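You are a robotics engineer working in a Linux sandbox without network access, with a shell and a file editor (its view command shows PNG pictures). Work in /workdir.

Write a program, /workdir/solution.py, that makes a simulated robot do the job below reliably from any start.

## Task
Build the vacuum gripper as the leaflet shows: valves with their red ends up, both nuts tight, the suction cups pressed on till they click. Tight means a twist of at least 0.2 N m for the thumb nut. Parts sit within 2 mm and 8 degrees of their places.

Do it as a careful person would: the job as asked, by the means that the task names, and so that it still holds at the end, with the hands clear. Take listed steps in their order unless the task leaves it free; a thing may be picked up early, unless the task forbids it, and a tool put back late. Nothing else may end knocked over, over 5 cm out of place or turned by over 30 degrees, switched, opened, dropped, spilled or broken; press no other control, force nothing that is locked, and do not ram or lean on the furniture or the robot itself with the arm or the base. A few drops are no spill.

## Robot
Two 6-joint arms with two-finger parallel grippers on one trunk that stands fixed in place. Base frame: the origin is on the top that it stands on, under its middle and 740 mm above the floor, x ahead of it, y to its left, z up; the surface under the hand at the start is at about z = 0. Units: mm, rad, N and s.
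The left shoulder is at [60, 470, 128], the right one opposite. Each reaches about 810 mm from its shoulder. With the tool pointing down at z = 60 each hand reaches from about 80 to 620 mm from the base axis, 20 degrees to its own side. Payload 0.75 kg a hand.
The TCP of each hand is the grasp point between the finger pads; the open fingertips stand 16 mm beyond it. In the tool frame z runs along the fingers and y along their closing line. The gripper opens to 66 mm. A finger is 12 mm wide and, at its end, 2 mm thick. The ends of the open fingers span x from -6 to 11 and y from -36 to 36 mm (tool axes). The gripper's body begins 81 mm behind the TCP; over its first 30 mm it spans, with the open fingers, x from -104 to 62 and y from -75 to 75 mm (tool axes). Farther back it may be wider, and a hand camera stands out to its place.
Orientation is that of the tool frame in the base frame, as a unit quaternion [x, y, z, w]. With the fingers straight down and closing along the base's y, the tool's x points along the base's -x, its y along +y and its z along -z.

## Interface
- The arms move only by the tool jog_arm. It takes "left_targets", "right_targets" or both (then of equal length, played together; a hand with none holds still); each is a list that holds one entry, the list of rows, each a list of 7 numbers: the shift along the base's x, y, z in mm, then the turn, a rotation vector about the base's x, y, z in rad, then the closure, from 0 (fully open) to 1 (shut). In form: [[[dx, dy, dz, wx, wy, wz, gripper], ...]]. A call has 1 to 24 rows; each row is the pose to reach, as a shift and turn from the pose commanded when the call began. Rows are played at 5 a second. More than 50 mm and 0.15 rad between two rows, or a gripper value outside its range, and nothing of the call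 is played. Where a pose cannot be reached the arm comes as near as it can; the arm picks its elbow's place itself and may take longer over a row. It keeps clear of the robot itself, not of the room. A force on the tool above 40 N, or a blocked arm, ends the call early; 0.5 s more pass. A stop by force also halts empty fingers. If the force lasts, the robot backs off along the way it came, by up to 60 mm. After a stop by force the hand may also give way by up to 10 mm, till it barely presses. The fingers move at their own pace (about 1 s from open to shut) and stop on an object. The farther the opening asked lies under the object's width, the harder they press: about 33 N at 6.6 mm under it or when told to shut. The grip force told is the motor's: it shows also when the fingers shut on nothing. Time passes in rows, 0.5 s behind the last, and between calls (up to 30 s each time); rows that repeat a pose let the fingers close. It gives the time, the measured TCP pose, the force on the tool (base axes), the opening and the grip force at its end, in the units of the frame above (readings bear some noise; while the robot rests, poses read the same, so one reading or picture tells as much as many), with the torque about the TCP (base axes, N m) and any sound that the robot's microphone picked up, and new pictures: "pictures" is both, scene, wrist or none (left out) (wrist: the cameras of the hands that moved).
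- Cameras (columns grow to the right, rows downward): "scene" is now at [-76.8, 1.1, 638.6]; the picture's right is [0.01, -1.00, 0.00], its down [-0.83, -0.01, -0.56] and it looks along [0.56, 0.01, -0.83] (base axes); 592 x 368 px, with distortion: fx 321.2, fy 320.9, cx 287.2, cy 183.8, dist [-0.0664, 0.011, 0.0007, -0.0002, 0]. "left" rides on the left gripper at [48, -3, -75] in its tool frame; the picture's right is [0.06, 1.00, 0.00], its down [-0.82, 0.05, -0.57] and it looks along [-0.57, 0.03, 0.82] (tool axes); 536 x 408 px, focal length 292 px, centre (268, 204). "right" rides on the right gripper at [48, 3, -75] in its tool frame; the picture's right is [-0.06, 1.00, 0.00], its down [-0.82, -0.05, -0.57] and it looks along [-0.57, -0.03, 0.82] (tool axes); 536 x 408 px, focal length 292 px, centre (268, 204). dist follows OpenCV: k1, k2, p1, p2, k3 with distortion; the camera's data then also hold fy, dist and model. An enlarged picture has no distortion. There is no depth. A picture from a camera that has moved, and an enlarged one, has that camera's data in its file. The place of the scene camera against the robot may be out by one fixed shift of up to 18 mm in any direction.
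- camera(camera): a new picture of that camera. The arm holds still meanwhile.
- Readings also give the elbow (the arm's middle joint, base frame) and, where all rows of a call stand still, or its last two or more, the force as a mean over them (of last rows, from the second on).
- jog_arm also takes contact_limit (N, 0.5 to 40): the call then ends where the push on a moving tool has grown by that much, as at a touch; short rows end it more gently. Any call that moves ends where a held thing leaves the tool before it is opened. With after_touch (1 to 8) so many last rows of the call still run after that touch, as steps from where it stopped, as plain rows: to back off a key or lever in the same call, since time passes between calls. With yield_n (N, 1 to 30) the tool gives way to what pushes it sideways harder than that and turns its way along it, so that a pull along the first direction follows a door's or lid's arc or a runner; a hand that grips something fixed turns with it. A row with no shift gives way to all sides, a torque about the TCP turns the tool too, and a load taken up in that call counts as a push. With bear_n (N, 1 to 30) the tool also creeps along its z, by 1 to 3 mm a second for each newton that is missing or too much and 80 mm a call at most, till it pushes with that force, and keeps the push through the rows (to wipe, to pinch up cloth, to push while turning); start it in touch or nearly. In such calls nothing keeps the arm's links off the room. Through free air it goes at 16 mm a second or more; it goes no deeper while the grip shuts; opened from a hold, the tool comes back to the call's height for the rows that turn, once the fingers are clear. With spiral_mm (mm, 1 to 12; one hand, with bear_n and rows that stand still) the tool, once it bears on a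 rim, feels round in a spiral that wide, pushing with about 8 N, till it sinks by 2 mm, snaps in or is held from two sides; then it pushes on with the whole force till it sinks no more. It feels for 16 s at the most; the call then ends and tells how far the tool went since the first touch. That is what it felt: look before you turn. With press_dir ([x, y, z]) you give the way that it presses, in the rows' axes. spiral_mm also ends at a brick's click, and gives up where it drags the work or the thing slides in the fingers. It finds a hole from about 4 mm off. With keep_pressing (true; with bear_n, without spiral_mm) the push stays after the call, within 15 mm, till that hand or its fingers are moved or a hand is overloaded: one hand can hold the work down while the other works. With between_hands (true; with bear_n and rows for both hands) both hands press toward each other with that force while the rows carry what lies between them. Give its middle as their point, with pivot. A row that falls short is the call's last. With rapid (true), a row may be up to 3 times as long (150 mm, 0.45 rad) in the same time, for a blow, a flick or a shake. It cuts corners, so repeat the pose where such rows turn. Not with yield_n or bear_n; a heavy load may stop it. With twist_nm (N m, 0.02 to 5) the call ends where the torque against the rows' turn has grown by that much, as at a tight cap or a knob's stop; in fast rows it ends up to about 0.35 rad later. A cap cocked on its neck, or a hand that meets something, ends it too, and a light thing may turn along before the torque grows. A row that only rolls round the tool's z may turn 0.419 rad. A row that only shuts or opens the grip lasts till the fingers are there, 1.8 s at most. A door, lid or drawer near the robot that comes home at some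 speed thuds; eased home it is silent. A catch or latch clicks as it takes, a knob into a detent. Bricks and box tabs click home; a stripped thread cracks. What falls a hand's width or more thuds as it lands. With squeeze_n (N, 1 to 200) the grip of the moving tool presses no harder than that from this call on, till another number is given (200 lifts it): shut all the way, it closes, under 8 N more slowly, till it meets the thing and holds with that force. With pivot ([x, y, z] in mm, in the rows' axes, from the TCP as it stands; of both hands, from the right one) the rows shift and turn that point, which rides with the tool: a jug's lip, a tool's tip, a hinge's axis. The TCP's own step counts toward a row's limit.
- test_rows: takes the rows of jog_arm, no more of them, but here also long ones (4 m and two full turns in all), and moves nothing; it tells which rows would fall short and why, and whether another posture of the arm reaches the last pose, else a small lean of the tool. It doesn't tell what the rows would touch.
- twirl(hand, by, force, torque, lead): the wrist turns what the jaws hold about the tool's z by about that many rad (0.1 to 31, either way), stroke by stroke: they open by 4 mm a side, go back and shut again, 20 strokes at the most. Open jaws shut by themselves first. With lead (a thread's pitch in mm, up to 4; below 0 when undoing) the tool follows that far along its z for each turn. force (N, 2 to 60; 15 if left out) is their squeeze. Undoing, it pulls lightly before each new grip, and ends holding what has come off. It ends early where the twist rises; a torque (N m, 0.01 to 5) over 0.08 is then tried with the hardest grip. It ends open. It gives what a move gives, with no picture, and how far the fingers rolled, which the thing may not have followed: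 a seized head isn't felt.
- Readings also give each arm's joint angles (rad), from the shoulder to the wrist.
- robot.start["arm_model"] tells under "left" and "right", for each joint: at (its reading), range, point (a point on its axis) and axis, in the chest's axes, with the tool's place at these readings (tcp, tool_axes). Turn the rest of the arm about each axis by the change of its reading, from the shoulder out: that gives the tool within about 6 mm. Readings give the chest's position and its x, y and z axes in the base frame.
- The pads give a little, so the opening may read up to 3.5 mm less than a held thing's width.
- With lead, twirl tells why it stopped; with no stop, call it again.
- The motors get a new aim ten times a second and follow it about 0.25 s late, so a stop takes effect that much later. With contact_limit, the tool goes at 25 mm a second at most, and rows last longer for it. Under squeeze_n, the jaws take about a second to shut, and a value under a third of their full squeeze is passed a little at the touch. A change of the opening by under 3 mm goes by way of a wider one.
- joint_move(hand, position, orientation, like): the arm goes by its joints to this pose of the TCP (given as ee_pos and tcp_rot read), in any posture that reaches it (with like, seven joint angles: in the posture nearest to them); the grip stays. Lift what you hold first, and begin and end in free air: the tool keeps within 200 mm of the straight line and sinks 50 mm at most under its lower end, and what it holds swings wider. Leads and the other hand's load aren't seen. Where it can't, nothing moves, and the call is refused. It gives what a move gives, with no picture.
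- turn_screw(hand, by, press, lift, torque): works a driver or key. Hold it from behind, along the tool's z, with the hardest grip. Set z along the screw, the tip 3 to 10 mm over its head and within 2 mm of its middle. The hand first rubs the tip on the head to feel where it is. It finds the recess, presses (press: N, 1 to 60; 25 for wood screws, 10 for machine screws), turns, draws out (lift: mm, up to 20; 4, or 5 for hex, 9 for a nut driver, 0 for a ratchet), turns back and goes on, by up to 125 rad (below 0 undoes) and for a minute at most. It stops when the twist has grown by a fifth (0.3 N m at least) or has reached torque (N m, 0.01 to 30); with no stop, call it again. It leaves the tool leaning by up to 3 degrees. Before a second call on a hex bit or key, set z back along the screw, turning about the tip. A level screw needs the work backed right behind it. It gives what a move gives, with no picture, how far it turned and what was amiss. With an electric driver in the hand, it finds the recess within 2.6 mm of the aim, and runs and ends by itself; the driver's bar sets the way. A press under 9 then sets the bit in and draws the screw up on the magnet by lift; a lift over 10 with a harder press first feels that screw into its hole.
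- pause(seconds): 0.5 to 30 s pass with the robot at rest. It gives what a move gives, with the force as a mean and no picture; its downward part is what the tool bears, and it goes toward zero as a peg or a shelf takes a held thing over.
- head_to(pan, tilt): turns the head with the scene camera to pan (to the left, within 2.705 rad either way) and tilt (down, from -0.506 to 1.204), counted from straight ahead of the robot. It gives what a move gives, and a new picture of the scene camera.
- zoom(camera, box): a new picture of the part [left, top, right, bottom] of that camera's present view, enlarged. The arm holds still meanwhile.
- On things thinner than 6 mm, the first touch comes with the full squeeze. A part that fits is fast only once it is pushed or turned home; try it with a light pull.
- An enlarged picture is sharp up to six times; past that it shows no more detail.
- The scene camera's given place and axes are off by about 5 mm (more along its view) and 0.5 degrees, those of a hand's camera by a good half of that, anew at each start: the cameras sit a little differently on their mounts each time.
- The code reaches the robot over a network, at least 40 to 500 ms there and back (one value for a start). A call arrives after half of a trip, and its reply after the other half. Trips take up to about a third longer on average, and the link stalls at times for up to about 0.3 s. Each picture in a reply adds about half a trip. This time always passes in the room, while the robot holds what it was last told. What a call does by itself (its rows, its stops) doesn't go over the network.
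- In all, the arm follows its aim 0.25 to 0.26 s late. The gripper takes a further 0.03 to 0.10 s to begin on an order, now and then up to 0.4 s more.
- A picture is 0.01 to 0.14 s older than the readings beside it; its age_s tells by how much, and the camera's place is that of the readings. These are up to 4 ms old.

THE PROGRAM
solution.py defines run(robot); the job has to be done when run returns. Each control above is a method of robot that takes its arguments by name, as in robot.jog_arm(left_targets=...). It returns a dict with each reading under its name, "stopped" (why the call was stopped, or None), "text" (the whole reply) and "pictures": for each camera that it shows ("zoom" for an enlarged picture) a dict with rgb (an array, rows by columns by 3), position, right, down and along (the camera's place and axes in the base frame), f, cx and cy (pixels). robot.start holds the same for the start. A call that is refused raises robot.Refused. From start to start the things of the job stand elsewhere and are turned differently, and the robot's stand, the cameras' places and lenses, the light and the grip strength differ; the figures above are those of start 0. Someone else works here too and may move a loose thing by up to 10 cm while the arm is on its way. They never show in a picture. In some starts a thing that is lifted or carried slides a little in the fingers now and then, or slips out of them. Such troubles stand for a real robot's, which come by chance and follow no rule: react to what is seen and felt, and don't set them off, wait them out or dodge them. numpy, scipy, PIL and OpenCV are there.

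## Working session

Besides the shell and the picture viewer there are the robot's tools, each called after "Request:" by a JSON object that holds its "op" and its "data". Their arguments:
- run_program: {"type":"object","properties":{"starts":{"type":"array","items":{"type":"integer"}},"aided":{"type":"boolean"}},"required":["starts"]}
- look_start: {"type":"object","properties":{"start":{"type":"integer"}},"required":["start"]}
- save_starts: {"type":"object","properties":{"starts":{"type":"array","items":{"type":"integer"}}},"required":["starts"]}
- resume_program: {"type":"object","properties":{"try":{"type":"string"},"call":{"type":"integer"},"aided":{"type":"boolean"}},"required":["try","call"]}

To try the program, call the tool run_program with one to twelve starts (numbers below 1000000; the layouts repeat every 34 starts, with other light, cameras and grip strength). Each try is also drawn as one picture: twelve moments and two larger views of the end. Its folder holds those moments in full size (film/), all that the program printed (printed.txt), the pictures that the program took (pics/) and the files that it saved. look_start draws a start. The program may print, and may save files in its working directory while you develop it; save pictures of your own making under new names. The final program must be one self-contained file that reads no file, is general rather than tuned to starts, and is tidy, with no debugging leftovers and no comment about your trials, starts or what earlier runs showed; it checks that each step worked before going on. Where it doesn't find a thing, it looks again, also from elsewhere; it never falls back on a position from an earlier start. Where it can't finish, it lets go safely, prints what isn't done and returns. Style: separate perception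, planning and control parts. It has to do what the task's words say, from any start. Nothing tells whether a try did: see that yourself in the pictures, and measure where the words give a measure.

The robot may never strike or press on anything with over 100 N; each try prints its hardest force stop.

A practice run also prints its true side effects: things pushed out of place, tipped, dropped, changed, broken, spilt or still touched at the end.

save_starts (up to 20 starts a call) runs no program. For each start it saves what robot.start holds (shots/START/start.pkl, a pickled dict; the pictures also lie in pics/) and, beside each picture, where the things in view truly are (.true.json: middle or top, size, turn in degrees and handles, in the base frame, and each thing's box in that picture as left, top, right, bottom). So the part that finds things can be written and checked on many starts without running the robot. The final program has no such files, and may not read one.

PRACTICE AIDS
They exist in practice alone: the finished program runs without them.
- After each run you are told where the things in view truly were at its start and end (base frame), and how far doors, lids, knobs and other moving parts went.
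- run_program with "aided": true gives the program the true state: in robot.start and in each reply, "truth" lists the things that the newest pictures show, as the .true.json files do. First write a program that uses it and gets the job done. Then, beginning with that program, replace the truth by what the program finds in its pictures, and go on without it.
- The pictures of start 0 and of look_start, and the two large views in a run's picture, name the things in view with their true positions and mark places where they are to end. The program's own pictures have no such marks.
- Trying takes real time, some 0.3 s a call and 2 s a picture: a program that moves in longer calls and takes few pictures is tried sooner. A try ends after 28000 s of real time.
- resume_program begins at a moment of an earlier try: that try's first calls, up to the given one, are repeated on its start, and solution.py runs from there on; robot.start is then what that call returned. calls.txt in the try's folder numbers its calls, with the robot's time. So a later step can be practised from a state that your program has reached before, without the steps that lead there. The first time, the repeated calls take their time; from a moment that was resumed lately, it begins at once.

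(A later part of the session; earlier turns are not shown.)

```bash
cd /workdir && cat src/c2_finding.py
```

```text
def stitched(tiles):
    """One picture from enlarged pictures that share a camera."""
    f = np.mean([tile.f for tile in tiles])
    low = np.min([-tile.centre / tile.f for tile in tiles], axis=0) * f
    high = np.max([(tile.size - tile.centre) / tile.f for tile in tiles], axis=0) * f
    size = tuple(int(n) for n in high - low)
    total, weight = np.zeros((size[1], size[0], 3), np.float32), np.zeros(size[::-1], np.float32)
    for tile in tiles:
        scale = f / tile.f
        warp = np.c_[scale * np.eye(2), -low - 0.5 - scale * (tile.centre - 0.5)]
        inner = cv2.distanceTransform(np.pad(np.ones(tile.size[::-1] - 2, np.uint8), 1),
                                      cv2.DIST_C, 3) ** 2
        share = cv2.warpAffine(inner, warp, size)
        total += cv2.warpAffine(tile.rgb, warp, size, flags=cv2.INTER_CUBIC) * share[..., None]
        weight += share
    axes = tiles[0].read_pose
    picture = Picture(dict(rgb=total / np.maximum(weight, 1e-6)[..., None], f=f, cx=-low[0],
                           cy=-low[1], position=axes[:3, 3], right=axes[:3, 0], down=axes[:3, 1],
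                           along=axes[:3, 2]))
    picture.covered[weight < 1] = 1
    return picture


def edge_maps(image, shown):
    """For eight directions, how clearly an edge runs across each near each pixel."""
    gradients = [cv2.Sobel(np.log(image + 10), cv2.CV_32F, *order) / 8 for order in ((1, 0), (0, 1))]
    maps = []
    for angle in np.arange(8) * np.pi / 8:
        c, s = float(np.cos(angle)), float(np.sin(angle))
        across = np.linalg.norm(gradients[0] * c + gradients[1] * s, axis=2)
        along = np.linalg.norm(gradients[1] * c - gradients[0] * s, axis=2)
        edges = np.clip((across - along) / 0.05, 0, 1) * shown
        edges = cv2.GaussianBlur(cv2.dilate(edges, np.ones((2, 2))), (0, 0), 1.0)
        maps.append(edges - cv2.blur(edges, (15, 15)))
    return maps


def search_large(picture, kind, poses, extent, cell):
    """Slides each of the poses, which share a place, over a view from above by up to `extent`
    along x and y. Gives the poses at which edges and colour agree best with the kind."""
    level = carry(poses[0], (0, 0, min(kind.height, 10) if kind is not HOUSING else 23))[2]
    middle, slide, rim = poses[0][:2, 3], (np.array(extent) / cell).astype(int), int(150 / cell)
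    x, y = (middle[i] + cell * np.arange(-slide[i] - rim, slide[i] + rim + 1) for i in (0, 1))
    pixels = picture.pixel(np.dstack([*np.meshgrid(x, y), np.full((len(y), len(x)), level)]))
    shown = cv2.erode(picture.shows(pixels).astype(np.float32), np.ones((3, 3)))
    blur = 0.4 * cell * picture.f / length(picture.pose[:3, 3] - poses[0][:3, 3])
    maps = edge_maps(picture.sample(cv2.GaussianBlur(picture.smooth, (0, 0), blur), pixels), shown)
    spots = np.array([(*port, 12) for port in PORTS] if kind is PLATE else
                     [(x, y, 3) for x in (-100, 0, 100) for y in (-50, 50)])
    if kind.colour:
        colour = shown * picture.sample(picture.colour(kind.colour).astype(np.float32), pixels)
        maps.append(10 * (cv2.blur(colour, (5, 5)) - (kind is PLATE) * cv2.blur(colour, (17, 17))))

    def flat(points):
        return (picture.on_level(picture.pixel(points), level)[:, :2] - middle) / cell + rim

    found = []
    for pose in poses:
        points, tangents = (column[::3] for column in kind.shape.contour(picture.view_of(pose)))
        places = flat(carry(pose, points))
        run = flat(carry(pose, points + tangents)) - places
        channels = np.round(np.arctan2(run[:, 0], -run[:, 1]) / (np.pi / 8)) % 8
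        marks = np.c_[channels, places]
        if kind.colour:
            marks = np.r_[marks, np.c_[np.full(len(spots), 8), flat(carry(pose, spots))]]
        score = np.zeros(2 * slide[::-1] + 1, np.float32)
        for channel, column, row in np.round(marks).astype(int).clip(0, 2 * rim):
            score += maps[channel][row:row + score.shape[0], column:column + score.shape[1]]
        _, best, _, place = cv2.minMaxLoc(score)
        found.append((best, shifted(pose, (*(cell * (place - slide)), 0))))
    return [pose for _, pose in sorted(found, key=lambda entry: -entry[0])]


LOOSE = np.array([10, 10, 10, 0.08, 0.08, 0.08])


def find_large(picture, kind, poses, extent, cell=2.5, spread=LOOSE):
    """The best fit of the housing, gasket or plate among the results of a search."""
    reach = 4.5 * picture.f / length(picture.pose[:3, 3] - poses[0][:3, 3])
    fits = [fit_shape(picture, kind.shape, picture.view_of(pose), spread, max(reach, 4))
            for pose in search_large(picture, kind, poses, extent, cell)[:4]]
    best = max(fits, key=lambda fit: fit.matched)
    for factor in (2, 1, 3):
        if best.share < 0.88:
            again = fit_shape(picture, kind.shape, best.view, spread, max(factor * reach, 4))
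            best = max(best, again, key=lambda fit: fit.matched)
    return best


def find_anywhere(picture, kind, level):
    """Looks for the housing, gasket or plate all over the bench, then again where it is."""
    turn = 2 * np.pi if kind is HOUSING else np.pi
    poses = [upright(280, 0, level, yaw) for yaw in np.arange(0, turn, 0.06)]
    rough = search_large(picture, kind, poses, (280, 520), 3.5)[0]
    return find_near(picture, kind, rough, 15, flips=(0, np.pi) if kind is HOUSING else (0,),
                     leans=(0, -0.09, 0.09) if kind is PLATE else (0,))


def find_near(picture, kind, pose, extent, flips=(0,), leans=(0,), spread=LOOSE):
    poses = [pose @ pose_of(turn=about_z(flip + yaw) @ about_y(lean))
             for flip in flips for yaw in np.linspace(-0.09, 0.09, 7) for lean in leans]
    return find_large(picture, kind, poses, (extent, extent), spread=spread)


def is_sure(fit, least=60):
    return fit.matched >= least and fit.share > 0.7


def outlines_of(picture, shape, pose):
    return [picture.pixel(carry(pose, solid.corners)) for solid in shape.solids]


def stencil(outlines, middle, half):
    """A square picture around a pixel with the outlines filled in."""
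    inside = np.zeros((2 * half + 1, 2 * half + 1), np.uint8)
    for outline in outlines:
        hull = cv2.convexHull((16 * (0.97 * (outline - middle) + half)).astype(np.int32))
        cv2.fillConvexPoly(inside, hull, 1, shift=4)
    return inside


def window(image, middle, half, border=0):
    """The square of the image around a pixel, filled with `border` beyond the image."""
    move = np.float32([[1, 0, half - int(middle[0])], [0, 1, half - int(middle[1])]])
    return cv2.warpAffine(image, move, (2 * half + 1,) * 2, flags=cv2.INTER_NEAREST,
                          borderValue=border)


def resting_poses(kind, rest):
    """The ways in which a part rests on the level z = 0, with its middle over the origin."""
    if rest == "lying":
        leans = [about_y(kind.lying) @ about_z(spin) for spin in (0, np.pi / 2)[:len(kind.widths)]]
        yaws = np.arange(20) * np.pi / 10
    else:
        leans = [about_y(0 if rest == "upright" else np.pi)]
        yaws = [0] if kind.is_round else np.arange(12) * np.pi / 12
    for lean, yaw in itertools.product(leans, yaws):
        turn = about_z(yaw) @ lean
        x, y, _ = turn[:, 2] * kind.height / 2
        yield pose_of((-x, -y, -(kind.shape.corners @ turn[2]).min()), turn)


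def marker_agreement(picture, part, marker):
    """How well the marker's colour shows where it should on a part, and nowhere else on it."""
    kind, view = part.kind, picture.view_of(part.pose)
    whole, expected, body = (picture.mask_of(*placed) for placed in (
        (kind.shape, view), (kind.marker[1], view), (kind.shape, view @ pose_of((0, 0, -3.5)))))
    if inverse(view)[2, 3] < kind.height:
        expected &= 1 - body
    x, y, width, height = cv2.boundingRect(whole)
    area = np.s_[max(y - 1, 0):y + height + 1, max(x - 1, 0):x + width + 1]
    near = np.ones((2 * int(1.5 * picture.f / view[2, 3] + 0.5) + 1,) * 2, np.uint8)
    inner = cv2.erode(whole[area], near) & (1 - picture.covered[area])
    seen, expected = marker[area], expected[area]
    agreed = (seen & cv2.dilate(expected, near)) + (expected & cv2.dilate(seen, near))
    slack = 0.03 * inner.sum() + 1
    return float(((agreed * inner).sum() + slack) / (((seen + expected) * inner).sum() + slack))


def match_silhouette(picture, kind, rest, mask, pixel, slide, level):
    """Slides a resting pose about a pixel to where its silhouette best fills the mask."""
    middle = carry(rest, (0, 0, kind.height / 2))
    outlines = outlines_of(picture, kind.shape,
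                           shifted(rest, picture.on_level(pixel, level + middle[2]) - middle))
    half = int(min(1.3 * max(abs(outline - pixel).max() for outline in outlines), 300)) + 3
    inside = stencil(outlines, pixel, half)
    around = cv2.dilate(inside, np.ones((half // 5 * 2 + 3,) * 2)) - inside
    seen = 1 - window(picture.covered, pixel, half + slide, 1).astype(np.float32)
    filled = window(mask, pixel, half + slide) * seen
    within, beside, visible = (
        cv2.matchTemplate(image, template.astype(np.float32), cv2.TM_CCORR)
        for image, template in ((filled, inside), (filled, around), (seen, inside)))
    score = within / np.maximum(visible, 0.75 * inside.sum()) - 0.6 * beside / around.sum()
    _, value, _, place = cv2.minMaxLoc(score)
    spot = picture.on_level(np.floor(pixel) + 0.5 + place - slide, level + middle[2])
    return Part(kind, shifted(rest, spot - middle), value)


def best_silhouette(picture, kind, mask, marker, pixel, slide, level):
    """The part near a pixel in the resting pose that best explains the colours there."""
    best = Part(kind, np.eye(4), -1.0)
    for rest, doubt in (("upright", 0), ("upside down", 0.06), ("lying", 0.08)):
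        if best.score > 0.9:
            break
        parts = [match_silhouette(picture, kind, pose, mask, pixel, slide, level)
                 for pose in resting_poses(kind, rest)]
        for part in sorted(parts, key=lambda part: -part.score)[:6]:
            part.score -= doubt
            if kind.marker:
                part.score -= 0.3 * (1 - marker_agreement(picture, part, marker))
            best = max(best, part, key=lambda part: part.score)
    return best


def find_small(picture, kind, level=0.0):
    """All parts of a kind that rest on the given level in the picture, the clearest first."""
    mask = picture.colour(kind.colour)
    marker = picture.colour(kind.marker[0]) if kind.marker else None
    if kind is EJECTOR:
        mask |= marker & cv2.morphologyEx(mask, cv2.MORPH_CLOSE, np.ones((31, 31)))
    mask = cv2.morphologyEx(mask, cv2.MORPH_CLOSE, np.ones((3, 3)))
    mask = cv2.morphologyEx(mask, cv2.MORPH_OPEN, np.ones((3, 3)))
    picture = copy.copy(picture)
    _, _, blobs, centres = cv2.connectedComponentsWithStats(mask & (1 - picture.covered))
    found = []
    for (_, _, width, height, area), pixel in zip(blobs[1:], centres[1:] + 0.5):
        spot = picture.on_level(pixel, level)
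        expected = (kind.widths[0] * picture.f / length(spot - picture.pose[:3, 3])) ** 2
        if not 0.3 * expected < area < 8 * expected or not -100 < spot[0] < 750:
            continue
        for _ in range(1 + int(area / expected / 0.9)):
            part = best_silhouette(picture, kind, mask, marker, pixel, max(width, height) // 2,
                                   level)
            if part.score < 0.4:
                break
            found.append(part)
            picture.cover(kind.shape, part.pose, 1)
    return sorted(found, key=lambda part: -part.score)


def fit_part(picture, kind, pose, spread, reach=6.0, frame=None):
    """Fits a part near a pose. Gives its pose and the fit."""
    fit = fit_shape(picture, kind.shape, picture.view_of(pose), spread, reach, kind.tint,
                    kind.grain, frame)
    return picture.pose @ fit.view, fit


def refined(picture, part):
    """A resting small part, placed exactly by its edges."""
    rise, give = (2.5, 0.03) if part.is_astray else (1.5, 0.005)
    spin = 0.01 if part.kind.is_round and part.rest != "lying" else 0.2
    pose, fit = fit_part(picture, part.kind, part.pose, (3, 3, rise, give, give, spin),
                         frame=np.eye(4))
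    show("sight " + part.kind.name, picture, (part.kind.shape, fit.view))
    trace("   refined", (pose - part.pose)[:3, 3], fit.matched, fit.visible)
    return Part(part.kind, pose if fit.share > 0.5 else part.pose, fit.share, seen_closely=True)


def find_held(picture, kind, tool, held):
    """A part's pose in the tool's frame, near `held` or slid from there between the fingers.
    None if the picture doesn't bear out any."""
    spread = (2, 0.3, 2, 0.004, 0.02, 0.004)
    pose, best = fit_part(picture, kind, tool @ held, spread, 8, tool)
    if best.share < 0.85:
        for aside, down, turn in itertools.product((0, -3, 3), (0, 4, 8), (0, -0.15, 0.15)):
            slid = pose_of((aside, 0, down)) @ turn_about((0, 0, 10), (0, turn, 0)) @ held
            other, fit = fit_part(picture, kind, tool @ slid, (2, 0.3, 2, 0.004, 0.08, 0.004), 8,
                                  tool)
            if fit.share > best.share + 0.05 and fit.matched > best.matched:
                pose, best = other, fit
    trace("   held", kind.name, difference(inverse(tool) @ pose, held) * [1, 1, 1, 57, 57, 57], best.matched, best.visible)
    show("held " + kind.name, picture, (kind.shape, best.view))
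    return inverse(tool) @ pose if best.share > 0.55 and best.matched > 15 else None


def bench_share(picture, spot, radius):
    """How much of a circle on the bench shows the bare bench."""
    pixels = picture.pixel(ring(spot[0], spot[1], 0, radius))
    return float(picture.sample(picture.colour("bench"), pixels[None]).mean())


def blobs_of(picture, colour, closing):
    """The convex outlines, in pixels, of the regions of a colour, the largest first."""
    mask = picture.colour(colour) & (1 - picture.covered)
    mask = cv2.morphologyEx(mask, cv2.MORPH_OPEN, np.ones((3, 3)))
    mask = cv2.morphologyEx(mask, cv2.MORPH_CLOSE, np.ones((closing, closing)))
    outlines, _ = cv2.findContours(mask, cv2.RETR_EXTERNAL, cv2.CHAIN_APPROX_SIMPLE)
    outlines = sorted(outlines, key=cv2.contourArea, reverse=True)
    return [cv2.convexHull(outline)[:, 0] + 0.5 for outline in outlines if len(outline) > 3]


def find_prisms(picture, colour, height, least_area):
    """Upright bodies of a colour and height, such as bins and stands."""
    prisms = []
    for outline in blobs_of(picture, colour, 5):
        foot, top = (picture.on_level(outline, z)[:, :2].astype(np.float32) for z in (0, height))
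        area, corners = cv2.intersectConvexConvex(foot, top)
        if least_area < area < 60000 and corners[:, 0, 0].min() > -50:
            corners = cv2.approxPolyDP(corners, 2.0, True)[:, 0]
            prisms.append(Shape(bulk=[[(x, y, z) for x, y in corners for z in (0, height)]]))
    return prisms


LEAFLET_LEAN, LEAFLET_HEIGHT, WALL_GAP, BIN_HEIGHT, STAND_HEIGHT = 0.26, 300.0, 190.0, 75.0, 14.0


def find_leaflet(picture):
    """The leaflet that leans at the back of the bench, and the wall behind it."""
    for outline in blobs_of(picture, "white", 9)[:3]:
        foot = picture.on_level(outline, 0)
        if foot[:, 0].min() < 400 or np.ptp(foot[:, 1]) < 250:
            continue
        front = foot[foot[:, 0] < foot[:, 0].min() + 100]
        ends = front[[np.argmin(front[:, 0] + sign * front[:, 1]) for sign in (1, -1)]]
        across = ends[1] - ends[0]
        frame = upright(*ends.mean(axis=0), np.arctan2(-across[0], across[1]))
        sheet = pose_of(turn=about_y(LEAFLET_LEAN))
        return [Shape(bulk=[carry(frame @ sheet, block(5, 0, 10, length(across), 0, LEAFLET_HEIGHT))]),
                Shape(bulk=[carry(frame, block(WALL_GAP + 25, 0, 50, 1500, 0, 800))])]
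    return []


def find_furniture(picture):
    """The leaflet, the wall and the bins."""
    return find_leaflet(picture) + find_prisms(picture, "red", BIN_HEIGHT, 2500)


def without(picture, parts, shapes=()):
    """The picture with parts and other shapes left out."""
    picture = copy.copy(picture)
    for part in parts:
        picture.cover(part.kind.shape, part.pose, 3)
    for shape in shapes:
        picture.cover(shape, np.eye(4), 8)
    return picture


PLATE_KNOBS = Shape(bulk=[solid.corners for solid in PLATE.shape.outlined])
RAISED_LEVELS = (7.0, 15.0, 22.0, 31.0, 39.0, 47.0)


def find_parts(picture, kind, layout, raised=False):
    """The loose parts of a kind that the layout doesn't know yet, the clearest first.
    If `raised`, small ones may also rest on the assembly or on something else."""
    if kind not in SMALL_KINDS:
        fit = find_anywhere(picture, kind, STAND_HEIGHT)
        return [Part(kind, picture.pose @ fit.view, fit.share)] if is_sure(fit) else []
    large = [part for part in layout.built + layout.loose if part.kind not in SMALL_KINDS]
    low = [shape for shape in layout.furniture if shape.corners[:, 2].max() <= LEAFLET_HEIGHT]
    picture = without(picture, layout.exposed, low + [layout.trunk])
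    room = Obstacles(layout.furniture + [layout.trunk], [])
    found = [part for part in find_small(without(picture, large), kind)
             if abs(part.middle[1]) < 580 and bench_share(picture, part.middle, 32) > 0.25
             and room.distances(part.middle[None])[0] > 6]
    if raised:
        for part in large:
            if part.kind is PLATE:
                picture.cover(PLATE_KNOBS, part.pose, 3)
        for level in (0.0,) + RAISED_LEVELS:
            found += [part for part in find_small(picture, kind, level)
                      if abs(np.subtract(layout.levels_under(part.middle, kind), level)).min() < 4.5
                      and (level > 0 or Obstacles([], large).distances(part.middle[None])[0] < 30)]
    distinct = []
    for part in sorted(found, key=lambda part: -part.score):
        apart = [length(np.cross(other.middle - part.middle, unit(part.middle - picture.pose[:3, 3])))
                 for other in distinct]
        if min(apart, default=np.inf) > 11 and not any(map(part.is_near, layout.loose)):
            distinct.append(part)
    return distinct


def find_again(picture, part, layout):
    """A loose part as a hand's camera shows it, at or near its last place; None if it's gone."""
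    kind = part.kind
    if kind not in SMALL_KINDS:
        fit = find_near(picture, kind, part.pose, 20)
        show("sight " + kind.name, picture, (kind.shape, fit.view))
        trace("   refined", fit.matched, fit.visible)
        return Part(kind, picture.pose @ fit.view, fit.share, True) if is_sure(fit) else None
    if part.seen_closely and part.is_astray:
        found = refined(picture, part)
        if found.score > 0.7:
            return found
    for raised, reach in ((part.is_astray, 15), (True, 130)):
        found = [other for other in find_parts(picture, kind, layout, raised)
                 if length((other.middle - part.middle)[:2]) < reach and other.score > 0.5]
        if found:
            return refined(picture, min(found, key=lambda other: length(other.middle - part.middle)))
    show("missing " + kind.name, picture, (kind.shape, picture.view_of(part.pose)))
    return None


def find_layer(picture, kind, pose):
    """The gasket or the plate near a pose, in the scene camera's picture; None if unclear."""
    found, fit = fit_part(picture, kind, pose, (3, 3, 1.5, 0.01, 0.01, 0.02), 7)
    trace("   layer", difference(found, pose) * [1, 1, 1, 57, 57, 57], fit.matched, fit.visible)
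    show("layer", picture, (kind.shape, fit.view))
    return found if fit.share > 0.6 else None


def shows_seated(picture, seat, layout):
    """Whether the picture shows a part in its seat."""
    if picture is None:
        return False
    kind, pose = seat.kind, layout.assembly @ seat.pose
    shape = copy.copy(kind.shape)
    if kind in SMALL_KINDS:
        around = layout.exposed + [Part(layout.top.kind, layout.assembly @ layout.top.pose)]
        shape.solids = shape.solids + [
            Solid(carry(inverse(pose) @ part.pose, solid.corners))
            for part in around for solid in part.kind.shape.solids
            if part.kind is not PLATE or solid not in PLATE.shape.outlined]
    fit = fit_shape(picture, shape, picture.view_of(pose), (2, 2, 2, 0.02, 0.02, 0.02), 7,
                    kind.tint, kind.grain)
    found = picture.pose @ fit.view
    miss = difference(found, pose)
    trace("   in seat", miss * [1, 1, 1, 57, 57, 57], fit.matched, fit.visible)
    show("seated " + kind.name, picture, (shape, fit.view))
    return (fit.share > 0.55 and fit.matched > 15 and length(miss[:2]) < 4 and abs(miss[2]) < 3.5
            and length(miss[3:5]) < (0.1 if kind in SMALL_KINDS else 0.03))
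```

```bash
cd /workdir && cat src/d_planning.py
```

```text
# ======================================================================================
# Planning
# ======================================================================================

FINGERS_DOWN = np.diag([-1.0, 1.0, -1.0])
LONGEST_STRETCH = 0.985     # of the straight arm
HOVER = 40.0                # of the hand over the place where it takes a part
FINGER_GAP = 7.0            # on each side of a part that the fingers come down on
RELEASE_GAP = 3.0           # on each side of a part that they let go
SEATING_TILT = 0.62         # the most that the fingers lean on a part that goes into its seat
TILTS = np.radians([0, 8, -8, 16, -16, 24, -24, 32, -32])
TURNING_TILTS = np.radians([40, -40, 47, -47, 75, -75, 90, -90, 135, -135, 142, -142, 180])
RESTS = ("upright", "lying", "upside down")


class Setback(Exception):
    """A step has not gone as planned."""


def tool_down(position, yaw, tilt=0.0):
    """The fingers point down and close across `yaw`; a tilt makes them point along it."""
    return pose_of(position, about_z(yaw) @ FINGERS_DOWN @ about_y(-tilt))


def surface_points(corners, spacing):
    """Points on the edges and across the faces of a convex body."""
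    corners = np.asarray(corners, float)
    points = []
    for triangle in ConvexHull(corners).simplices:
        for start, end in itertools.combinations(corners[triangle], 2):
            points.append(np.linspace(start, end, int(length(end - start) / spacing) + 2))
    points = np.concatenate(points)
    return points[np.unique(np.round(points / spacing * 2), axis=0, return_index=True)[1]]


FINGER_POINTS = [surface_points(corners, 6.0) for corners in whole_fingers(0.0)]
BODY_POINTS = np.concatenate([surface_points(corners, 20.0) for corners in HAND_BODY])


def hand_points(opening):
    aside = np.array([0, min(opening, FULL_OPENING) / 2, 0])
    return np.r_[FINGER_POINTS[0] - aside, FINGER_POINTS[1] + aside, BODY_POINTS]


def posture_cost(model, tool):
    """How awkward a pose is for an arm; infinite if the arm can't work there."""
    kinematics, joints = model.kinematics, model.joints_for(tool)
    if joints is None or joints[4] < 0.3 or (
            np.minimum(joints - kinematics.limits[:, 0], kinematics.limits[:, 1] - joints).min()
            < 0.12):
        return np.inf
    stretch = np.cos((joints[2] - kinematics.bend) / 2)
    if stretch > LONGEST_STRETCH:
        return np.inf
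    return 30 * max(stretch - 0.92, 0) + 0.15 * abs(joints[5]) + 0.5 * abs(joints[3])


def remoteness(model, point):
    """A rough measure of how hard it is for an arm to work at a point."""
    return (max(length(point[:2] - model.kinematics.shoulder[:2]) - 500, 0) / 100) ** 2


@dataclass
class Hold:
    """One way to hold a part: the tool's pose in the part's frame, and the width between the
    fingers."""
    tool: np.ndarray
    width: float

    @property
    def tilt(self):
        return np.pi - lean_of(self.tool)


def holds_for(kind, tilts, depth):
    """The fingers take a part by its top, or by its waist if they lean far."""
    for tilt, (side, width) in itertools.product(tilts, enumerate(kind.widths)):
        if abs(tilt) < SEATING_TILT:
            level = kind.height - depth + 4 * abs(np.sin(tilt))
            aside, bite = (kind is not NUT) * PAD_MIDDLE + 4 * np.sin(tilt), 0
        else:
            level, aside, bite = kind.waist, PAD_MIDDLE, min(0.25 * width, 9)
        yield Hold(tool_down((0, 0, level), np.pi / 2 * (1 - side), tilt)
                   @ pose_of((-aside, 0, bite - FINGERTIP)), width)


def like_poses(kind, pose):
    """The poses in which a part looks the same."""
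    count = 24 if kind.is_round else 2
    return [pose @ upright(0, 0, 0, 2 * np.pi * k / count) for k in range(count)]


def best_stance(model, hold, poses, gap, obstacles, bound=COLLISION, roll=None):
    """The cost and the pose, among the given ones of a part, in which an arm best holds it.
    The hand must be able to rise from there, and should need to turn little from `roll`."""
    options = []
    for pose in poses:
        tool = pose @ hold.tool
        if abs(tool[2, 1]) < 0.15 and tool[2, 2] < -0.55:
            cost = posture_cost(model, shifted(tool, (0, 0, 30)))
            if cost < bound:
                cost += posture_cost(model, tool)
            if cost < bound:
                turn = 0 if roll is None else abs(model.joints_for(tool)[5] - roll)
                options.append((cost + 0.2 * turn, pose))
    best, points = (bound, None), hand_points(hold.width + 2 * gap)
    for cost, pose in sorted(options, key=lambda option: option[0]):
        if cost < best[0]:
            cost += obstacles.crowding(carry(pose @ hold.tool, points))
            best = min(best, (cost, pose), key=lambda option: option[0])
    return best


@dataclass
class Stroke:
    """The wrist's roll from `first` to `last` over a stud, and the tool's pose at the first."""
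    first: float
    last: float
    tool: np.ndarray


def plan_stroke(model, place, obstacles):
    """The widest free roll of the upright tool at a place; None if that is too little."""
    base = tool_down(place, 0.0)
    joints = model.joints_for(base)
    if joints is None:
        return None
    points, run, widest = hand_points(NUT.widths[0] + 12), [], []
    for roll in np.linspace(-2.4, 2.4, 25):
        tool = base @ upright(0, 0, 0, roll - joints[5])
        free = (posture_cost(model, shifted(tool, (0, 0, 25))) < np.inf
                and obstacles.gaps(carry(tool, points)).min() > 5)
        run = run + [(roll, tool)] if free else []
        widest = max(widest, run, key=len)
    return Stroke(widest[0][0], widest[-1][0], widest[0][1]) if len(widest) > 8 else None


def nut_grip(layout, seat):
    """Where the grasp point stays while the fingers run a nut down its stud."""
    return carry(layout.assembly @ seat.pose, (0, 0, 12 + FINGERTIP))


def seated_poses(model, hold, layout, seat):
    """The poses in which an arm can bring a part to its seat in a given hold."""
    pose = layout.assembly @ seat.pose
    if seat.kind is not NUT:
        return like_poses(seat.kind, pose) if hold.tilt < SEATING_TILT else []
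    if hold.tilt > 0.06 or length(hold.tool[:2, 3]) > 2.5:
        return []
    stroke = plan_stroke(model, nut_grip(layout, seat), layout.obstacles())
    if stroke is None:
        return []
    return [pose @ upright(0, 0, 0, yaw_of(stroke.tool) - yaw_of(pose @ hold.tool))]


def free_spots(models, layout, part, seat, count=4):
    """Open places on the bench near a part, within easy reach of the arm next to its seat."""
    spots = np.array([(x, y, 10.0) for x in range(90, 520, 25) for y in range(-400, 401, 25)])
    giver, taker = (min(models.values(), key=lambda model: length(model.kinematics.shoulder - point))
                    for point in (part.middle, (layout.assembly @ seat.pose)[:3, 3]))
    room = layout.obstacles(part).distances(spots)
    costs = [-min(free, 80) / 25 + COLLISION * (free < 35) + length(spot - part.middle) / 250
             + remoteness(giver, spot) + 8 * remoteness(taker, spot)
             for spot, free in zip(spots, room)]
    chosen = []
    for index in np.argsort(costs):
        spot = spots[index] * (1, 1, 0)
        if len(chosen) < count and all(length(spot - other) > 50 for other in chosen) and (
                posture_cost(taker, tool_down(spot + 80 * UP, 0.0)) < np.inf):
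            chosen.append(spot)
    return chosen


def bench_poses(model, _, kind, rest, spots):
    """The poses in which to put a part down. A lying one must be easy to set up from there."""
    poses = [shifted(pose, spot) for spot in spots for pose in resting_poses(kind, rest)]
    if rest == "lying":
        poses = [pose for pose in poses if posture_cost(model, tool_down(
            pose[:3, 3] + 15 * UP, np.arctan2(-pose[1, 2], -pose[0, 2]), 0.87)) < 1.5]
    return [like for pose in poses for like in like_poses(kind, pose)]


def destinations(models, layout, part, seat):
    """Where a part may go next, best first: to its seat, or to the bench for a new hold.
    Each is a function that gives the part's poses there for an arm and a hold."""
    yield partial(seated_poses, layout=layout, seat=seat)
    if part.kind in SMALL_KINDS:
        spots = free_spots(models, layout, part, seat)
        for rest in RESTS:
            yield partial(bench_poses, kind=part.kind, rest=rest, spots=spots)


@dataclass
class Pickup:
    """How an arm takes a part, which it sees as having the pose `source`, for a seat."""
    arm: str
    part: Part
    source: np.ndarray
    hold: Hold
    seat: Seat


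def plan_pickup(models, layout, part, seat):
    """The best way to take a part on toward its seat; None if there is none."""
    kind, obstacles = part.kind, layout.obstacles(part)
    sources = like_poses(kind, part.pose)
    depth = kind.grip_depth if kind is not GASKET else min(kind.grip_depth, part.middle[2] + 1)
    stances = []
    for hold in holds_for(kind, TILTS if part.rest == "upright" else np.r_[TILTS, TURNING_TILTS],
                          depth):
        for name, model in models.items():
            cost, source = best_stance(model, hold, sources, FINGER_GAP, obstacles)
            if source is not None:
                lean = max(np.pi - lean_of(source @ hold.tool), min(hold.tilt, SEATING_TILT))
                stances.append((cost + 5 * lean, Pickup(name, part, source, hold, seat)))
    stances.sort(key=lambda stance: stance[0])
    for targets in destinations(models, layout, part, seat):
        bound, best = COLLISION, None
        for cost, pickup in stances:
            if cost < bound:
                model = models[pickup.arm]
                placing, target = best_stance(
                    model, pickup.hold, targets(model, pickup.hold), RELEASE_GAP, obstacles,
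                    bound - cost, model.joints_for(pickup.source @ pickup.hold.tool)[5])
                if target is not None:
                    bound, best = cost + placing, pickup
        if best is not None:
            return best
    return None


def plan_next_pickup(models, layout, kind):
    """Shares out the loose parts of a kind among their open seats, and plans for the first pair.
    Parts that rest on the assembly come first, then the pairs that need the longest reach."""
    parts, seats = [part for part in layout.loose if part.kind is kind], layout.open_seats(kind)
    places = [(layout.assembly @ seat.pose)[:3, 3] for seat in seats]
    effort = np.array([[min(remoteness(model, part.middle) + remoteness(model, place)
                            for model in models.values()) for place in places] for part in parts])
    blocks = 100 * np.array([[length((part.middle - place)[:2]) < 25 for place in places]
                             for part in parts])
    pairs = zip(*linear_sum_assignment(effort - blocks))
    for row, column in sorted(pairs, key=lambda pair: -(effort + blocks)[pair]):
        pickup = plan_pickup(models, layout, parts[row], seats[column])
        if pickup is not None:
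            return pickup
    raise Setback(f"no hand can take the {kind.name} where it is")


def plan_placing(models, arm, layout, part, hold, seat, roll, may_seat=True):
    """Where an arm puts a part that it has taken: whether in its seat, and in what pose.
    If there is no better place, the part goes back to where it was."""
    obstacles = layout.obstacles()
    for rank, targets in enumerate(destinations(models, layout, part, seat)):
        if rank > 0 or may_seat:
            _, target = best_stance(models[arm], hold, targets(models[arm], hold), RELEASE_GAP,
                                    obstacles, roll=roll)
            if target is not None:
                return rank == 0, target
    return False, part.pose


def plan_view(models, layout, point, height):
    """The arm and the tool's pose with which to look down on a point."""
    best, obstacles = (COLLISION, None, None), layout.obstacles()
    poses = [upright(*point[:2], height, yaw) for yaw in np.arange(12) * np.pi / 6]
    for tilt, (name, model) in itertools.product(TILTS[TILTS >= 0], models.items()):
        hold = Hold(tool_down((0, 0, 0), 0, tilt) @ pose_of((0.3 * height, 0, 0)), FULL_OPENING)
        cost, pose = best_stance(model, hold, poses, 0, obstacles, best[0] - 5 * tilt)
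        if pose is not None:
            best = (cost + 5 * tilt, name, pose @ hold.tool)
    return best[1:]


def within_reach(model, tool):
    """The joints for a pose, drawn in toward the shoulder as far as the arm's length needs."""
    inward = unit((model.kinematics.shoulder - tool[:3, 3]) * (1, 1, 0))
    for distance in range(0, 400, 4):
        joints = model.joints_for(shifted(tool, distance * inward))
        if joints is not None and np.cos((joints[2] - model.kinematics.bend) / 2) < 0.993:
            return joints
    raise Setback("a pose lies beyond the arm's reach")


def straight_path(model, start, goal, step, turn_step=0.1):
    """Joints along a straight line of the tool."""
    change = difference(goal, start)
    count = int(max(length(change[:3]) / step, length(change[3:]) / turn_step)) + 1
    return [within_reach(model, between(start, goal, k / count)) for k in range(1, count + 1)]


def plan_route(model, joints, goal, points, obstacles, step):
    """Joints along a way that rises, crosses over everything and comes down on the goal.
    `points` lie on the hand and on what it holds."""
    start = model.tool(joints)
    hangs = max(pose[2, 3] - carry(pose, points)[:, 2].min() for pose in (start, goal))
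    best = (-np.inf, None)
    for level, draw_in in itertools.product((60, 80, 105, 150), (0, 60, 140)):
        tops = [shifted(pose, (0, 0, max(level + hangs - pose[2, 3], 0))) for pose in (start, goal)]
        first, last = (within_reach(model, top) for top in tops)
        count = int(max(length(tops[1][:3, 3] - tops[0][:3, 3]) / step * 1.2,
                        abs(last - first).max() / 0.1)) + 1
        across = []
        for share in np.linspace(0, 1, count + 1):
            pose = model.tool(first + share * (last - first))
            inward = unit((model.kinematics.shoulder - pose[:3, 3]) * (1, 1, 0))
            pose[:3, 3] += draw_in * np.sin(np.pi * share) * inward
            pose[2, 3] = tops[0][2, 3] + share * (tops[1][2, 3] - tops[0][2, 3])
            across.append(pose)
        room = min(obstacles.gaps(carry(pose, points)).min() for pose in across)
        if room > best[0] + 1:
            best = (room, tops, across)
        if room >= 17:
            break
    _, tops, across = best
    return (straight_path(model, start, tops[0], step)
            + [within_reach(model, pose) for pose in across]
            + [within_reach(model, tops[1])] + straight_path(model, tops[1], goal, 0.6 * step))
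```

```bash
cd /workdir && cat src/e_control.py
```

```text
# ======================================================================================
# Control
# ======================================================================================

@dataclass
class Load:
    """A part in a hand."""
    part: Part              # as it lay before it was taken
    seat: Seat
    held: np.ndarray        # its pose in the tool's frame
    width: float
    opening: float          # as read when it was taken
    tries: int = 0
    may_seat: bool = True   # otherwise it is to be put down again

    @property
    def hold(self):
        return Hold(inverse(self.held), self.width)


class Arm:
    """Moves one arm to true poses, making up for the friction and the sag of its joints."""
    MOST_ROWS = 24

    def __init__(self, robot, name):
        self.robot, self.name = robot, name
        start = robot.start
        self.kinematics = Kinematics(start["arm_model"][name], np.array(start[f"{name}_ee_pos"]))
        self.clicked = False
        self.read(start)
        self.command = self.kinematics.forward(self.joints)
        camera = Picture(start["pictures"][name]).read_pose
        self.model = ArmModel(self.kinematics, inverse(self.command) @ camera)
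        self.slack = np.zeros(6)    # -1 to 1: how far each joint's friction is wound up
        self.closure = 0.0
        self.load = None
        self.parked = False

    def read(self, reply):
        joints = self.kinematics.from_reading(reply[f"{self.name}_joint angles"])
        jacobian = self.kinematics.jacobian(joints)[:3]
        miss = reply[f"{self.name}_ee_pos"] - self.kinematics.forward(joints)[:3, 3]
        self.joints = joints + jacobian.T @ np.linalg.solve(jacobian @ jacobian.T + 1e5 * np.eye(3),
                                                            miss)
        self.opening = reply[f"{self.name}_gripper_width"]
        self.twist = -self.kinematics.forward(joints)[:3, 2] @ reply[f"{self.name}_moment"]
        self.clicked |= any(line.startswith("heard") and ("snap" in line or "click" in line)
                            for line in reply.get("text", "").splitlines())
        self.reply = reply  # dev

    @property
    def tool(self):
        return self.model.tool(self.joints)

    def _sag_and_play(self, joints):
        load = self.kinematics.weight_torques(joints)
        return (-0.0022 * load * (0, 1, 1, 0, 0, 0),
                np.array([0.002, 0.004 + 0.0014 * abs(load[1]), 0.008, 0.0023, 0.003, 0.0023]))

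    def _aim(self, joints, slack):
        """The pose to command so that the joints come to rest at the given readings."""
        sag, play = self._sag_and_play(joints)
        return joints + sag + play * slack

    def jog(self, rows, **options):
        """Plays rows of shifts and turns from the commanded pose. Tells why it was stopped."""
        targets = [[*map(float, row), self.closure] for row in rows]
        reply = self.robot.jog_arm(**{f"{self.name}_targets": [targets]}, **options)
        self.read(reply)
        self.command = pose_of(self.command[:3, 3] + rows[-1][:3],
                               pose_of(turn=rows[-1][3:])[:3, :3] @ self.command[:3, :3])
        if reply["stopped"]:
            self.command, self.slack = self.kinematics.forward(self.joints), np.zeros(6)
        return reply["stopped"]

    def follow(self, path):
        """Goes along a list of joint readings."""
        aim = self._aim(self.joints, self.slack)
        self.command, self.parked = self.kinematics.forward(aim), False
        aims, joints, slack = [], self.joints, self.slack
        for point in path:
            slack = np.clip(slack + (point - joints) / 0.001, -1, 1)
            goal = self._aim(point, slack)
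            step = difference(self.kinematics.forward(goal), self.kinematics.forward(aim))
            count = int(max(length(step[:3]) / 46, length(step[3:]) / 0.125)) + 1
            aims += list(np.linspace(aim, goal, count + 1)[1:])
            aim, joints = goal, point
        for batch in np.array_split(aims, -(-len(aims) // self.MOST_ROWS)):
            stopped = self.jog([difference(self.kinematics.forward(aim), self.command)
                                for aim in batch])
            if stopped:
                raise Setback(f"the {self.name} arm was stopped: {stopped}")
        sag, play = self._sag_and_play(self.joints)
        self.slack = np.clip(0.5 * slack + 0.5 * (aim - sag - self.joints) / play, -1, 1)

    def move(self, goal, step=15.0):
        """Goes straight to a pose of the tool, by `step` mm a row."""
        self.follow(straight_path(self.model, self.tool, goal, step))

    def rise(self, height, step=15.0):
        self.move(shifted(self.tool, height * UP), step)

    def height_over(self, goal):
        return self.tool[2, 3] - goal[2, 3]

    def settle(self, goal, sideways=0.7, upward=1.5):
        """Corrects the tool's pose until it is near enough to the goal."""
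        for _ in range(5):
            miss = difference(self.tool, goal)
            if length(miss[:2]) < sideways and abs(miss[2]) < upward and length(miss[3:]) < 0.008:
                break
            self.move(goal, 8.0)

    def lower(self, goal, step, lowest, pushes):
        """Goes down over a pose in short moves, until it is `lowest` above it, something clicks
        or so many moves in a row have only pushed on something. Gives the height that is left."""
        self.clicked, stalled, opening = False, 0, self.opening
        height = self.height_over(goal)
        while height > lowest and stalled < pushes and not self.clicked and (
                abs(self.opening - opening) < 1.5):
            aim = max(height - step, lowest - 1.5)
            self.move(shifted(goal, aim * UP), step)
            stalled = stalled + 1 if self.height_over(goal) > (height + aim) / 2 else 0
            height = self.height_over(goal)
            trace("     lower", difference(self.tool, goal)[:3], self.reply[self.name + "_ft_force"], self.opening, stalled)
        return height

    def roll(self, angle, place, **options):
        """Rolls the hand fast about its own axis while it makes for a place. That shakes the
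        joints free of their friction. Tells why it was stopped."""
        shift = self._resting_command() + place - self.tool[:3, 3] - self.command[:3, 3]
        count = int(abs(angle) / 0.4) + 1
        row = np.r_[shift, angle * self.command[:3, 2]]
        stopped = self.jog([row * k / count for k in range(1, count + 1)], **options)
        self.slack = np.zeros(6)
        if self.closure < 1 and not stopped:
            self.command[:3, 3] = self._resting_command()
        return stopped

    def _resting_command(self):
        return self.kinematics.forward(self._aim(self.joints, 0))[:3, 3]

    def set_opening(self, opening):
        """The fingers go to this opening with the next move."""
        self.closure = float(np.clip(1 - opening / FULL_OPENING, 0, 1))

    def open_to(self, opening):
        self.set_opening(opening)
        self.jog([np.zeros(6)])

    def grip(self, force, width):
        """Shuts the fingers. Tells whether they have met something of the given width."""
        self.closure = 1.0
        self.jog([np.zeros(6)], squeeze_n=float(force))
        return -4.5 < self.opening - width < 2.0

    def look(self):
        """A picture of the hand's camera, with the fingers left out."""
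        picture = Picture(self.robot.camera(camera=self.name)["pictures"][self.name])
        picture.pose = self.model.camera(self.joints)
        picture.cover(Shape(whole_fingers(self.opening + 1)), self.tool,
                      22 if self.model.fingers_at is None else 4)
        return picture

    def hide_in(self, picture):
        """Leaves the arm out of a picture of another camera."""
        picture.cover(Shape(bulk=(*whole_fingers(self.opening), *HAND_BODY)), self.tool, 8)
        _, _, points = self.kinematics.links(self.joints)
        cube = block(0, 0, 80, 80, -40, 40)
        picture.cover(Shape(bulk=[np.r_[cube + points[k], cube + points[k + 1]] for k in (1, 2)]),
                      np.eye(4))


class Cell:
    """Takes the arms about the bench, and keeps the layout up to date with the cameras."""
    PARKING = 245.0, 0.2, 280.0     # of each hand: distance from its shoulder, bearing, height
    HEAD_POSES = (0.0, 1.0), (0.25, 0.95), (-0.25, 0.95)
    CALIBRATION_VIEWS = ((0, 0.45, 130), (-1.5, 0.1, 110), (0, 0, 90), (1.5, 0, 90),
                         (0.7, -0.3, 110))      # yaw, tilt and distance from the housing

    def __init__(self, robot):
        self.robot = robot
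        self.arms = {name: Arm(robot, name) for name in ("left", "right")}
        self.models = {name: arm.model for name, arm in self.arms.items()}
        self.layout = Layout(trunk_shape([arm.kinematics.shoulder for arm in self.arms.values()]))
        self.head_poses = list(self.HEAD_POSES)
        self.scene = None
        self.scene_correction = None
        self.mistaken = []      # sightings that a close look has not borne out

    # ---- moving about

    def travel(self, arm, goal):
        """Takes a hand to a pose, over everything in between, with the other one out of the way."""
        for other in self.arms.values():
            if other is not arm:
                self.park(other)
        change = difference(goal, arm.tool)
        if length(change[:2]) < 12 and length(change[3:]) < 0.15:
            arm.move(goal)
        else:
            self._cross(arm, goal)

    def park(self, arm):
        if not arm.parked:
            distance, bearing, height = self.PARKING
            x, y, _ = arm.kinematics.shoulder
            bearing *= -np.sign(y)
            self._cross(arm, tool_down((x + distance * np.cos(bearing),
                                        y + distance * np.sin(bearing), height), bearing))
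            arm.parked = True

    def _cross(self, arm, goal):
        points, step = hand_points(max(arm.opening, FULL_OPENING * (1 - arm.closure))), 40.0
        if arm.load:
            kind = arm.load.part.kind
            corners = kind.shape.corners[ConvexHull(kind.shape.corners).vertices]
            points = np.r_[points, carry(arm.load.held, surface_points(corners, 12.0))]
            step = 40.0 if kind in SMALL_KINDS else 25.0
        arm.follow(plan_route(arm.model, arm.joints, goal, points, self.layout.obstacles(), step))

    def view_of(self, point, height):
        """A hand camera's picture of a point from above; None if no hand gets there."""
        name, pose = plan_view(self.models, self.layout, point, height)
        if name is None:
            return None
        self.arms[name].set_opening(FULL_OPENING)
        self.travel(self.arms[name], pose)
        return self.arms[name].look()

    # ---- the scene camera

    def _zoom(self, box):
        box = np.clip(box, 0, np.tile(self.scene.size, 2))
        return Picture(self.robot.zoom(camera="scene", box=box.tolist())["pictures"]["zoom"])

    def _placed(self, picture):
        if self.scene_correction is not None:
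            picture.pose = self.scene_correction @ picture.read_pose
        for arm in self.arms.values():
            arm.hide_in(picture)
        return picture

    def overview(self):
        """An enlarged picture of the whole bench, with the arms out of the way."""
        for arm in self.arms.values():
            self.park(arm)
        size = np.tile(self.scene.size, 2)
        return self._placed(stitched([self._zoom(size * (x, y, x + 0.44, y + 0.44))
                                      for x in (0.07, 0.47) for y in (0.13, 0.52)]))

    def close_up(self):
        """An enlarged picture of the assembly."""
        pixels = self.scene.pixel(carry(self.layout.assembly, block(0, 0, 270, 150, 0, 70)))
        return self._placed(self._zoom(np.r_[pixels.min(axis=0), pixels.max(axis=0)]))

    # ---- getting started

    def calibrate(self):
        """Shows the housing to all cameras, to learn where the hands and the cameras truly are.
        Gives an overview."""
        layout = self.layout
        pan, tilt = self.head_poses[0]
        self.head_poses.append(self.head_poses.pop(0))
        self.scene = Picture(self.robot.head_to(pan=pan, tilt=tilt)["pictures"]["scene"])
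        picture = self.overview()
        first = find_anywhere(picture, HOUSING, 0.0)
        if not is_sure(first):
            raise Setback("the housing isn't in view")
        layout.assembly = levelled(picture.pose @ first.view)
        layout.furniture = find_furniture(picture)
        self._calibrate_arms()
        picture = self.overview()
        pose = upright(*(picture.pose @ first.view)[:3, 3], yaw_of(layout.assembly))
        _, fit = fit_part(picture, HOUSING, pose, (12, 12, 12, 0.009, 0.009, 0.009), 8)
        trace("scene", difference(fit.view, first.view) * [1, 1, 1, 57, 57, 57], fit.matched, fit.visible)
        if not is_sure(fit) or length(difference(fit.view, first.view)[:2]) > 4:
            raise Setback("the housing has been moved")
        self.scene_correction = layout.assembly @ inverse(fit.view) @ inverse(picture.read_pose)
        for view in (picture, self.scene):
            view.pose = self.scene_correction @ view.read_pose
        return picture

    def _calibrate_arms(self):
        layout, shots = self.layout, []
        middle = carry(layout.assembly, (0, 0, RIM_LEVEL))
        for arm in self.arms.values():
            outward = middle - arm.kinematics.shoulder
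            for yaw, tilt, distance in self.CALIBRATION_VIEWS:
                pose = tool_down(middle, np.arctan2(outward[1], outward[0]) + yaw, tilt)
                self.travel(arm, pose @ pose_of((0, 0, -distance)))
                shots.append((arm, arm.joints, arm.look()))
        for extent in (60, 15):
            sightings = []
            for arm, joints, picture in shots:
                picture.pose = arm.model.camera(joints)
                fit = find_near(picture, HOUSING, layout.assembly, extent)
                if is_sure(fit, 150):
                    sightings.append((arm.model, joints, fit))
            layout.assembly = calibrate(list(self.models.values()), sightings, layout.assembly)
        for arm in self.arms.values():
            spots = [find_fingers(picture, arm.model, FULL_OPENING)
                     for owner, _, picture in shots if owner is arm]
            spots = [spot for spot in spots if spot is not None]
            if not spots or sum(model is arm.model for model, _, _ in sightings) < 4:
                raise Setback(f"the {arm.name} hand's camera doesn't see clearly")
            arm.model.fingers_at = np.median(spots, axis=0)
            trace("errors", len(sightings), arm.model.errors * arm.model.LIKELY * np.r_[[57] * 6, [1e3] * 4, 1, 1, 1, [57] * 3], arm.model.finger_shift)

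    # ---- finding things

    def survey(self):
        """Takes stock of the bench with the scene camera."""
        layout = self.layout
        picture = self.calibrate() if self.scene_correction is None else self.overview()
        self._find_assembly(picture)
        carried = [arm.load.part.kind for arm in self.arms.values() if arm.load]
        wanted = {kind: len(layout.open_seats(kind)) - carried.count(kind)
                  for kind in (GASKET, PLATE, *SMALL_KINDS)}
        layout.furniture, layout.loose = find_furniture(picture), []
        for kind, count in wanted.items():
            found = find_parts(picture, kind, layout) if count else []
            if len(found) < count and kind in SMALL_KINDS:
                found = find_parts(picture, kind, layout, raised=True)
            layout.loose += [part for part in found if not any(
                part.is_near(other) and part.score < 0.75 for other in self.mistaken)][:count]
        layout.stands = find_prisms(without(picture, layout.built + layout.loose, layout.furniture),
                                    "wood", STAND_HEIGHT, 1500)
        trace("survey", " ".join("%s%s%d" % (p.kind.name[:3], "" if p.rest == "upright" else "(" + p.rest + ")", 100 * p.score) for p in layout.loose), len(layout.stands), len(layout.furniture))
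        show("survey", picture, *[(p.kind.shape, picture.view_of(p.pose)) for p in layout.loose + layout.built])

    def _find_assembly(self, picture):
        layout, top = self.layout, self.layout.top
        picture = without(picture, layout.exposed)
        fit = find_near(picture, top.kind, layout.assembly @ top.pose, 15)
        if not is_sure(fit):
            fit = find_anywhere(picture, top.kind, top.pose[2, 3])
        if not is_sure(fit):
            raise Setback("the assembly isn't in view")
        pose = levelled(picture.pose @ fit.view)
        if top.kind is not HOUSING and abs(wrap(yaw_of(pose) - yaw_of(layout.assembly))) > np.pi / 2:
            pose = pose @ upright(0, 0, 0, np.pi)
        layout.assembly = pose

    def locate_assembly(self, picture, point):
        """Brings the assembly's pose up to date. Gives how far the picture shows a point on it
        to be from where it was expected."""
        layout, top = self.layout, self.layout.top
        picture = without(picture, layout.exposed)
        expected = layout.assembly @ top.pose
        pose, fit = fit_part(picture, top.kind, expected, (2, 2, 2, 0.008, 0.008, 0.012), 9)
        if fit.share < 0.8:
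            other = find_near(picture, top.kind, expected, 15, spread=(4, 4, 2, 0.008, 0.008, 0.03))
            if other.matched > fit.matched:
                pose, fit = picture.pose @ other.view, other
        shift = carry(pose @ inverse(expected), point) - point
        trace("   assembly", shift, round(57 * wrap(yaw_of(pose) - yaw_of(expected)), 2), fit.matched, fit.visible)
        show("assembly", picture, (top.kind.shape, fit.view))
        if fit.share < 0.55:
            raise Setback("the assembly isn't where it was")
        turn = turn_about(point, wrap(yaw_of(pose) - yaw_of(expected)) * UP)
        layout.assembly = shifted(turn @ layout.assembly, shift * (1, 1, 0))
        return shift

    def inspect(self, part, picture):
        """Brings the pose of a loose part up to date from a hand camera's picture."""
        layout = self.layout
        layout.loose.remove(part)
        found = picture and find_again(picture, part, layout)
        if not found:
            self.mistaken.append(part)
            raise Setback(f"a {part.kind.name} isn't where it was seen")
        layout.loose.append(found)
        return found

    def search(self, kind, near):
        """Looks for a kind of part with the hands' cameras, outward from a point."""
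        spots = [np.array((x, y)) for x in (130, 320, 500) for y in (-400, -200, 0, 200, 400)]
        spots.sort(key=lambda spot: length(spot - near[:2]))
        for spot in [near, self.layout.assembly[:3, 3]] + spots:
            picture = self.view_of(spot, 150.0)
            found = find_parts(picture, kind, self.layout, raised=True) if picture else []
            found = [part for part in found if part.score > 0.55
                     and not any(part.is_near(other) and part.score < 0.75 for other in self.mistaken)]
            if found:
                self.layout.loose.append(found[0])
                return
        raise Setback(f"a {kind.name} is nowhere to be seen")
```

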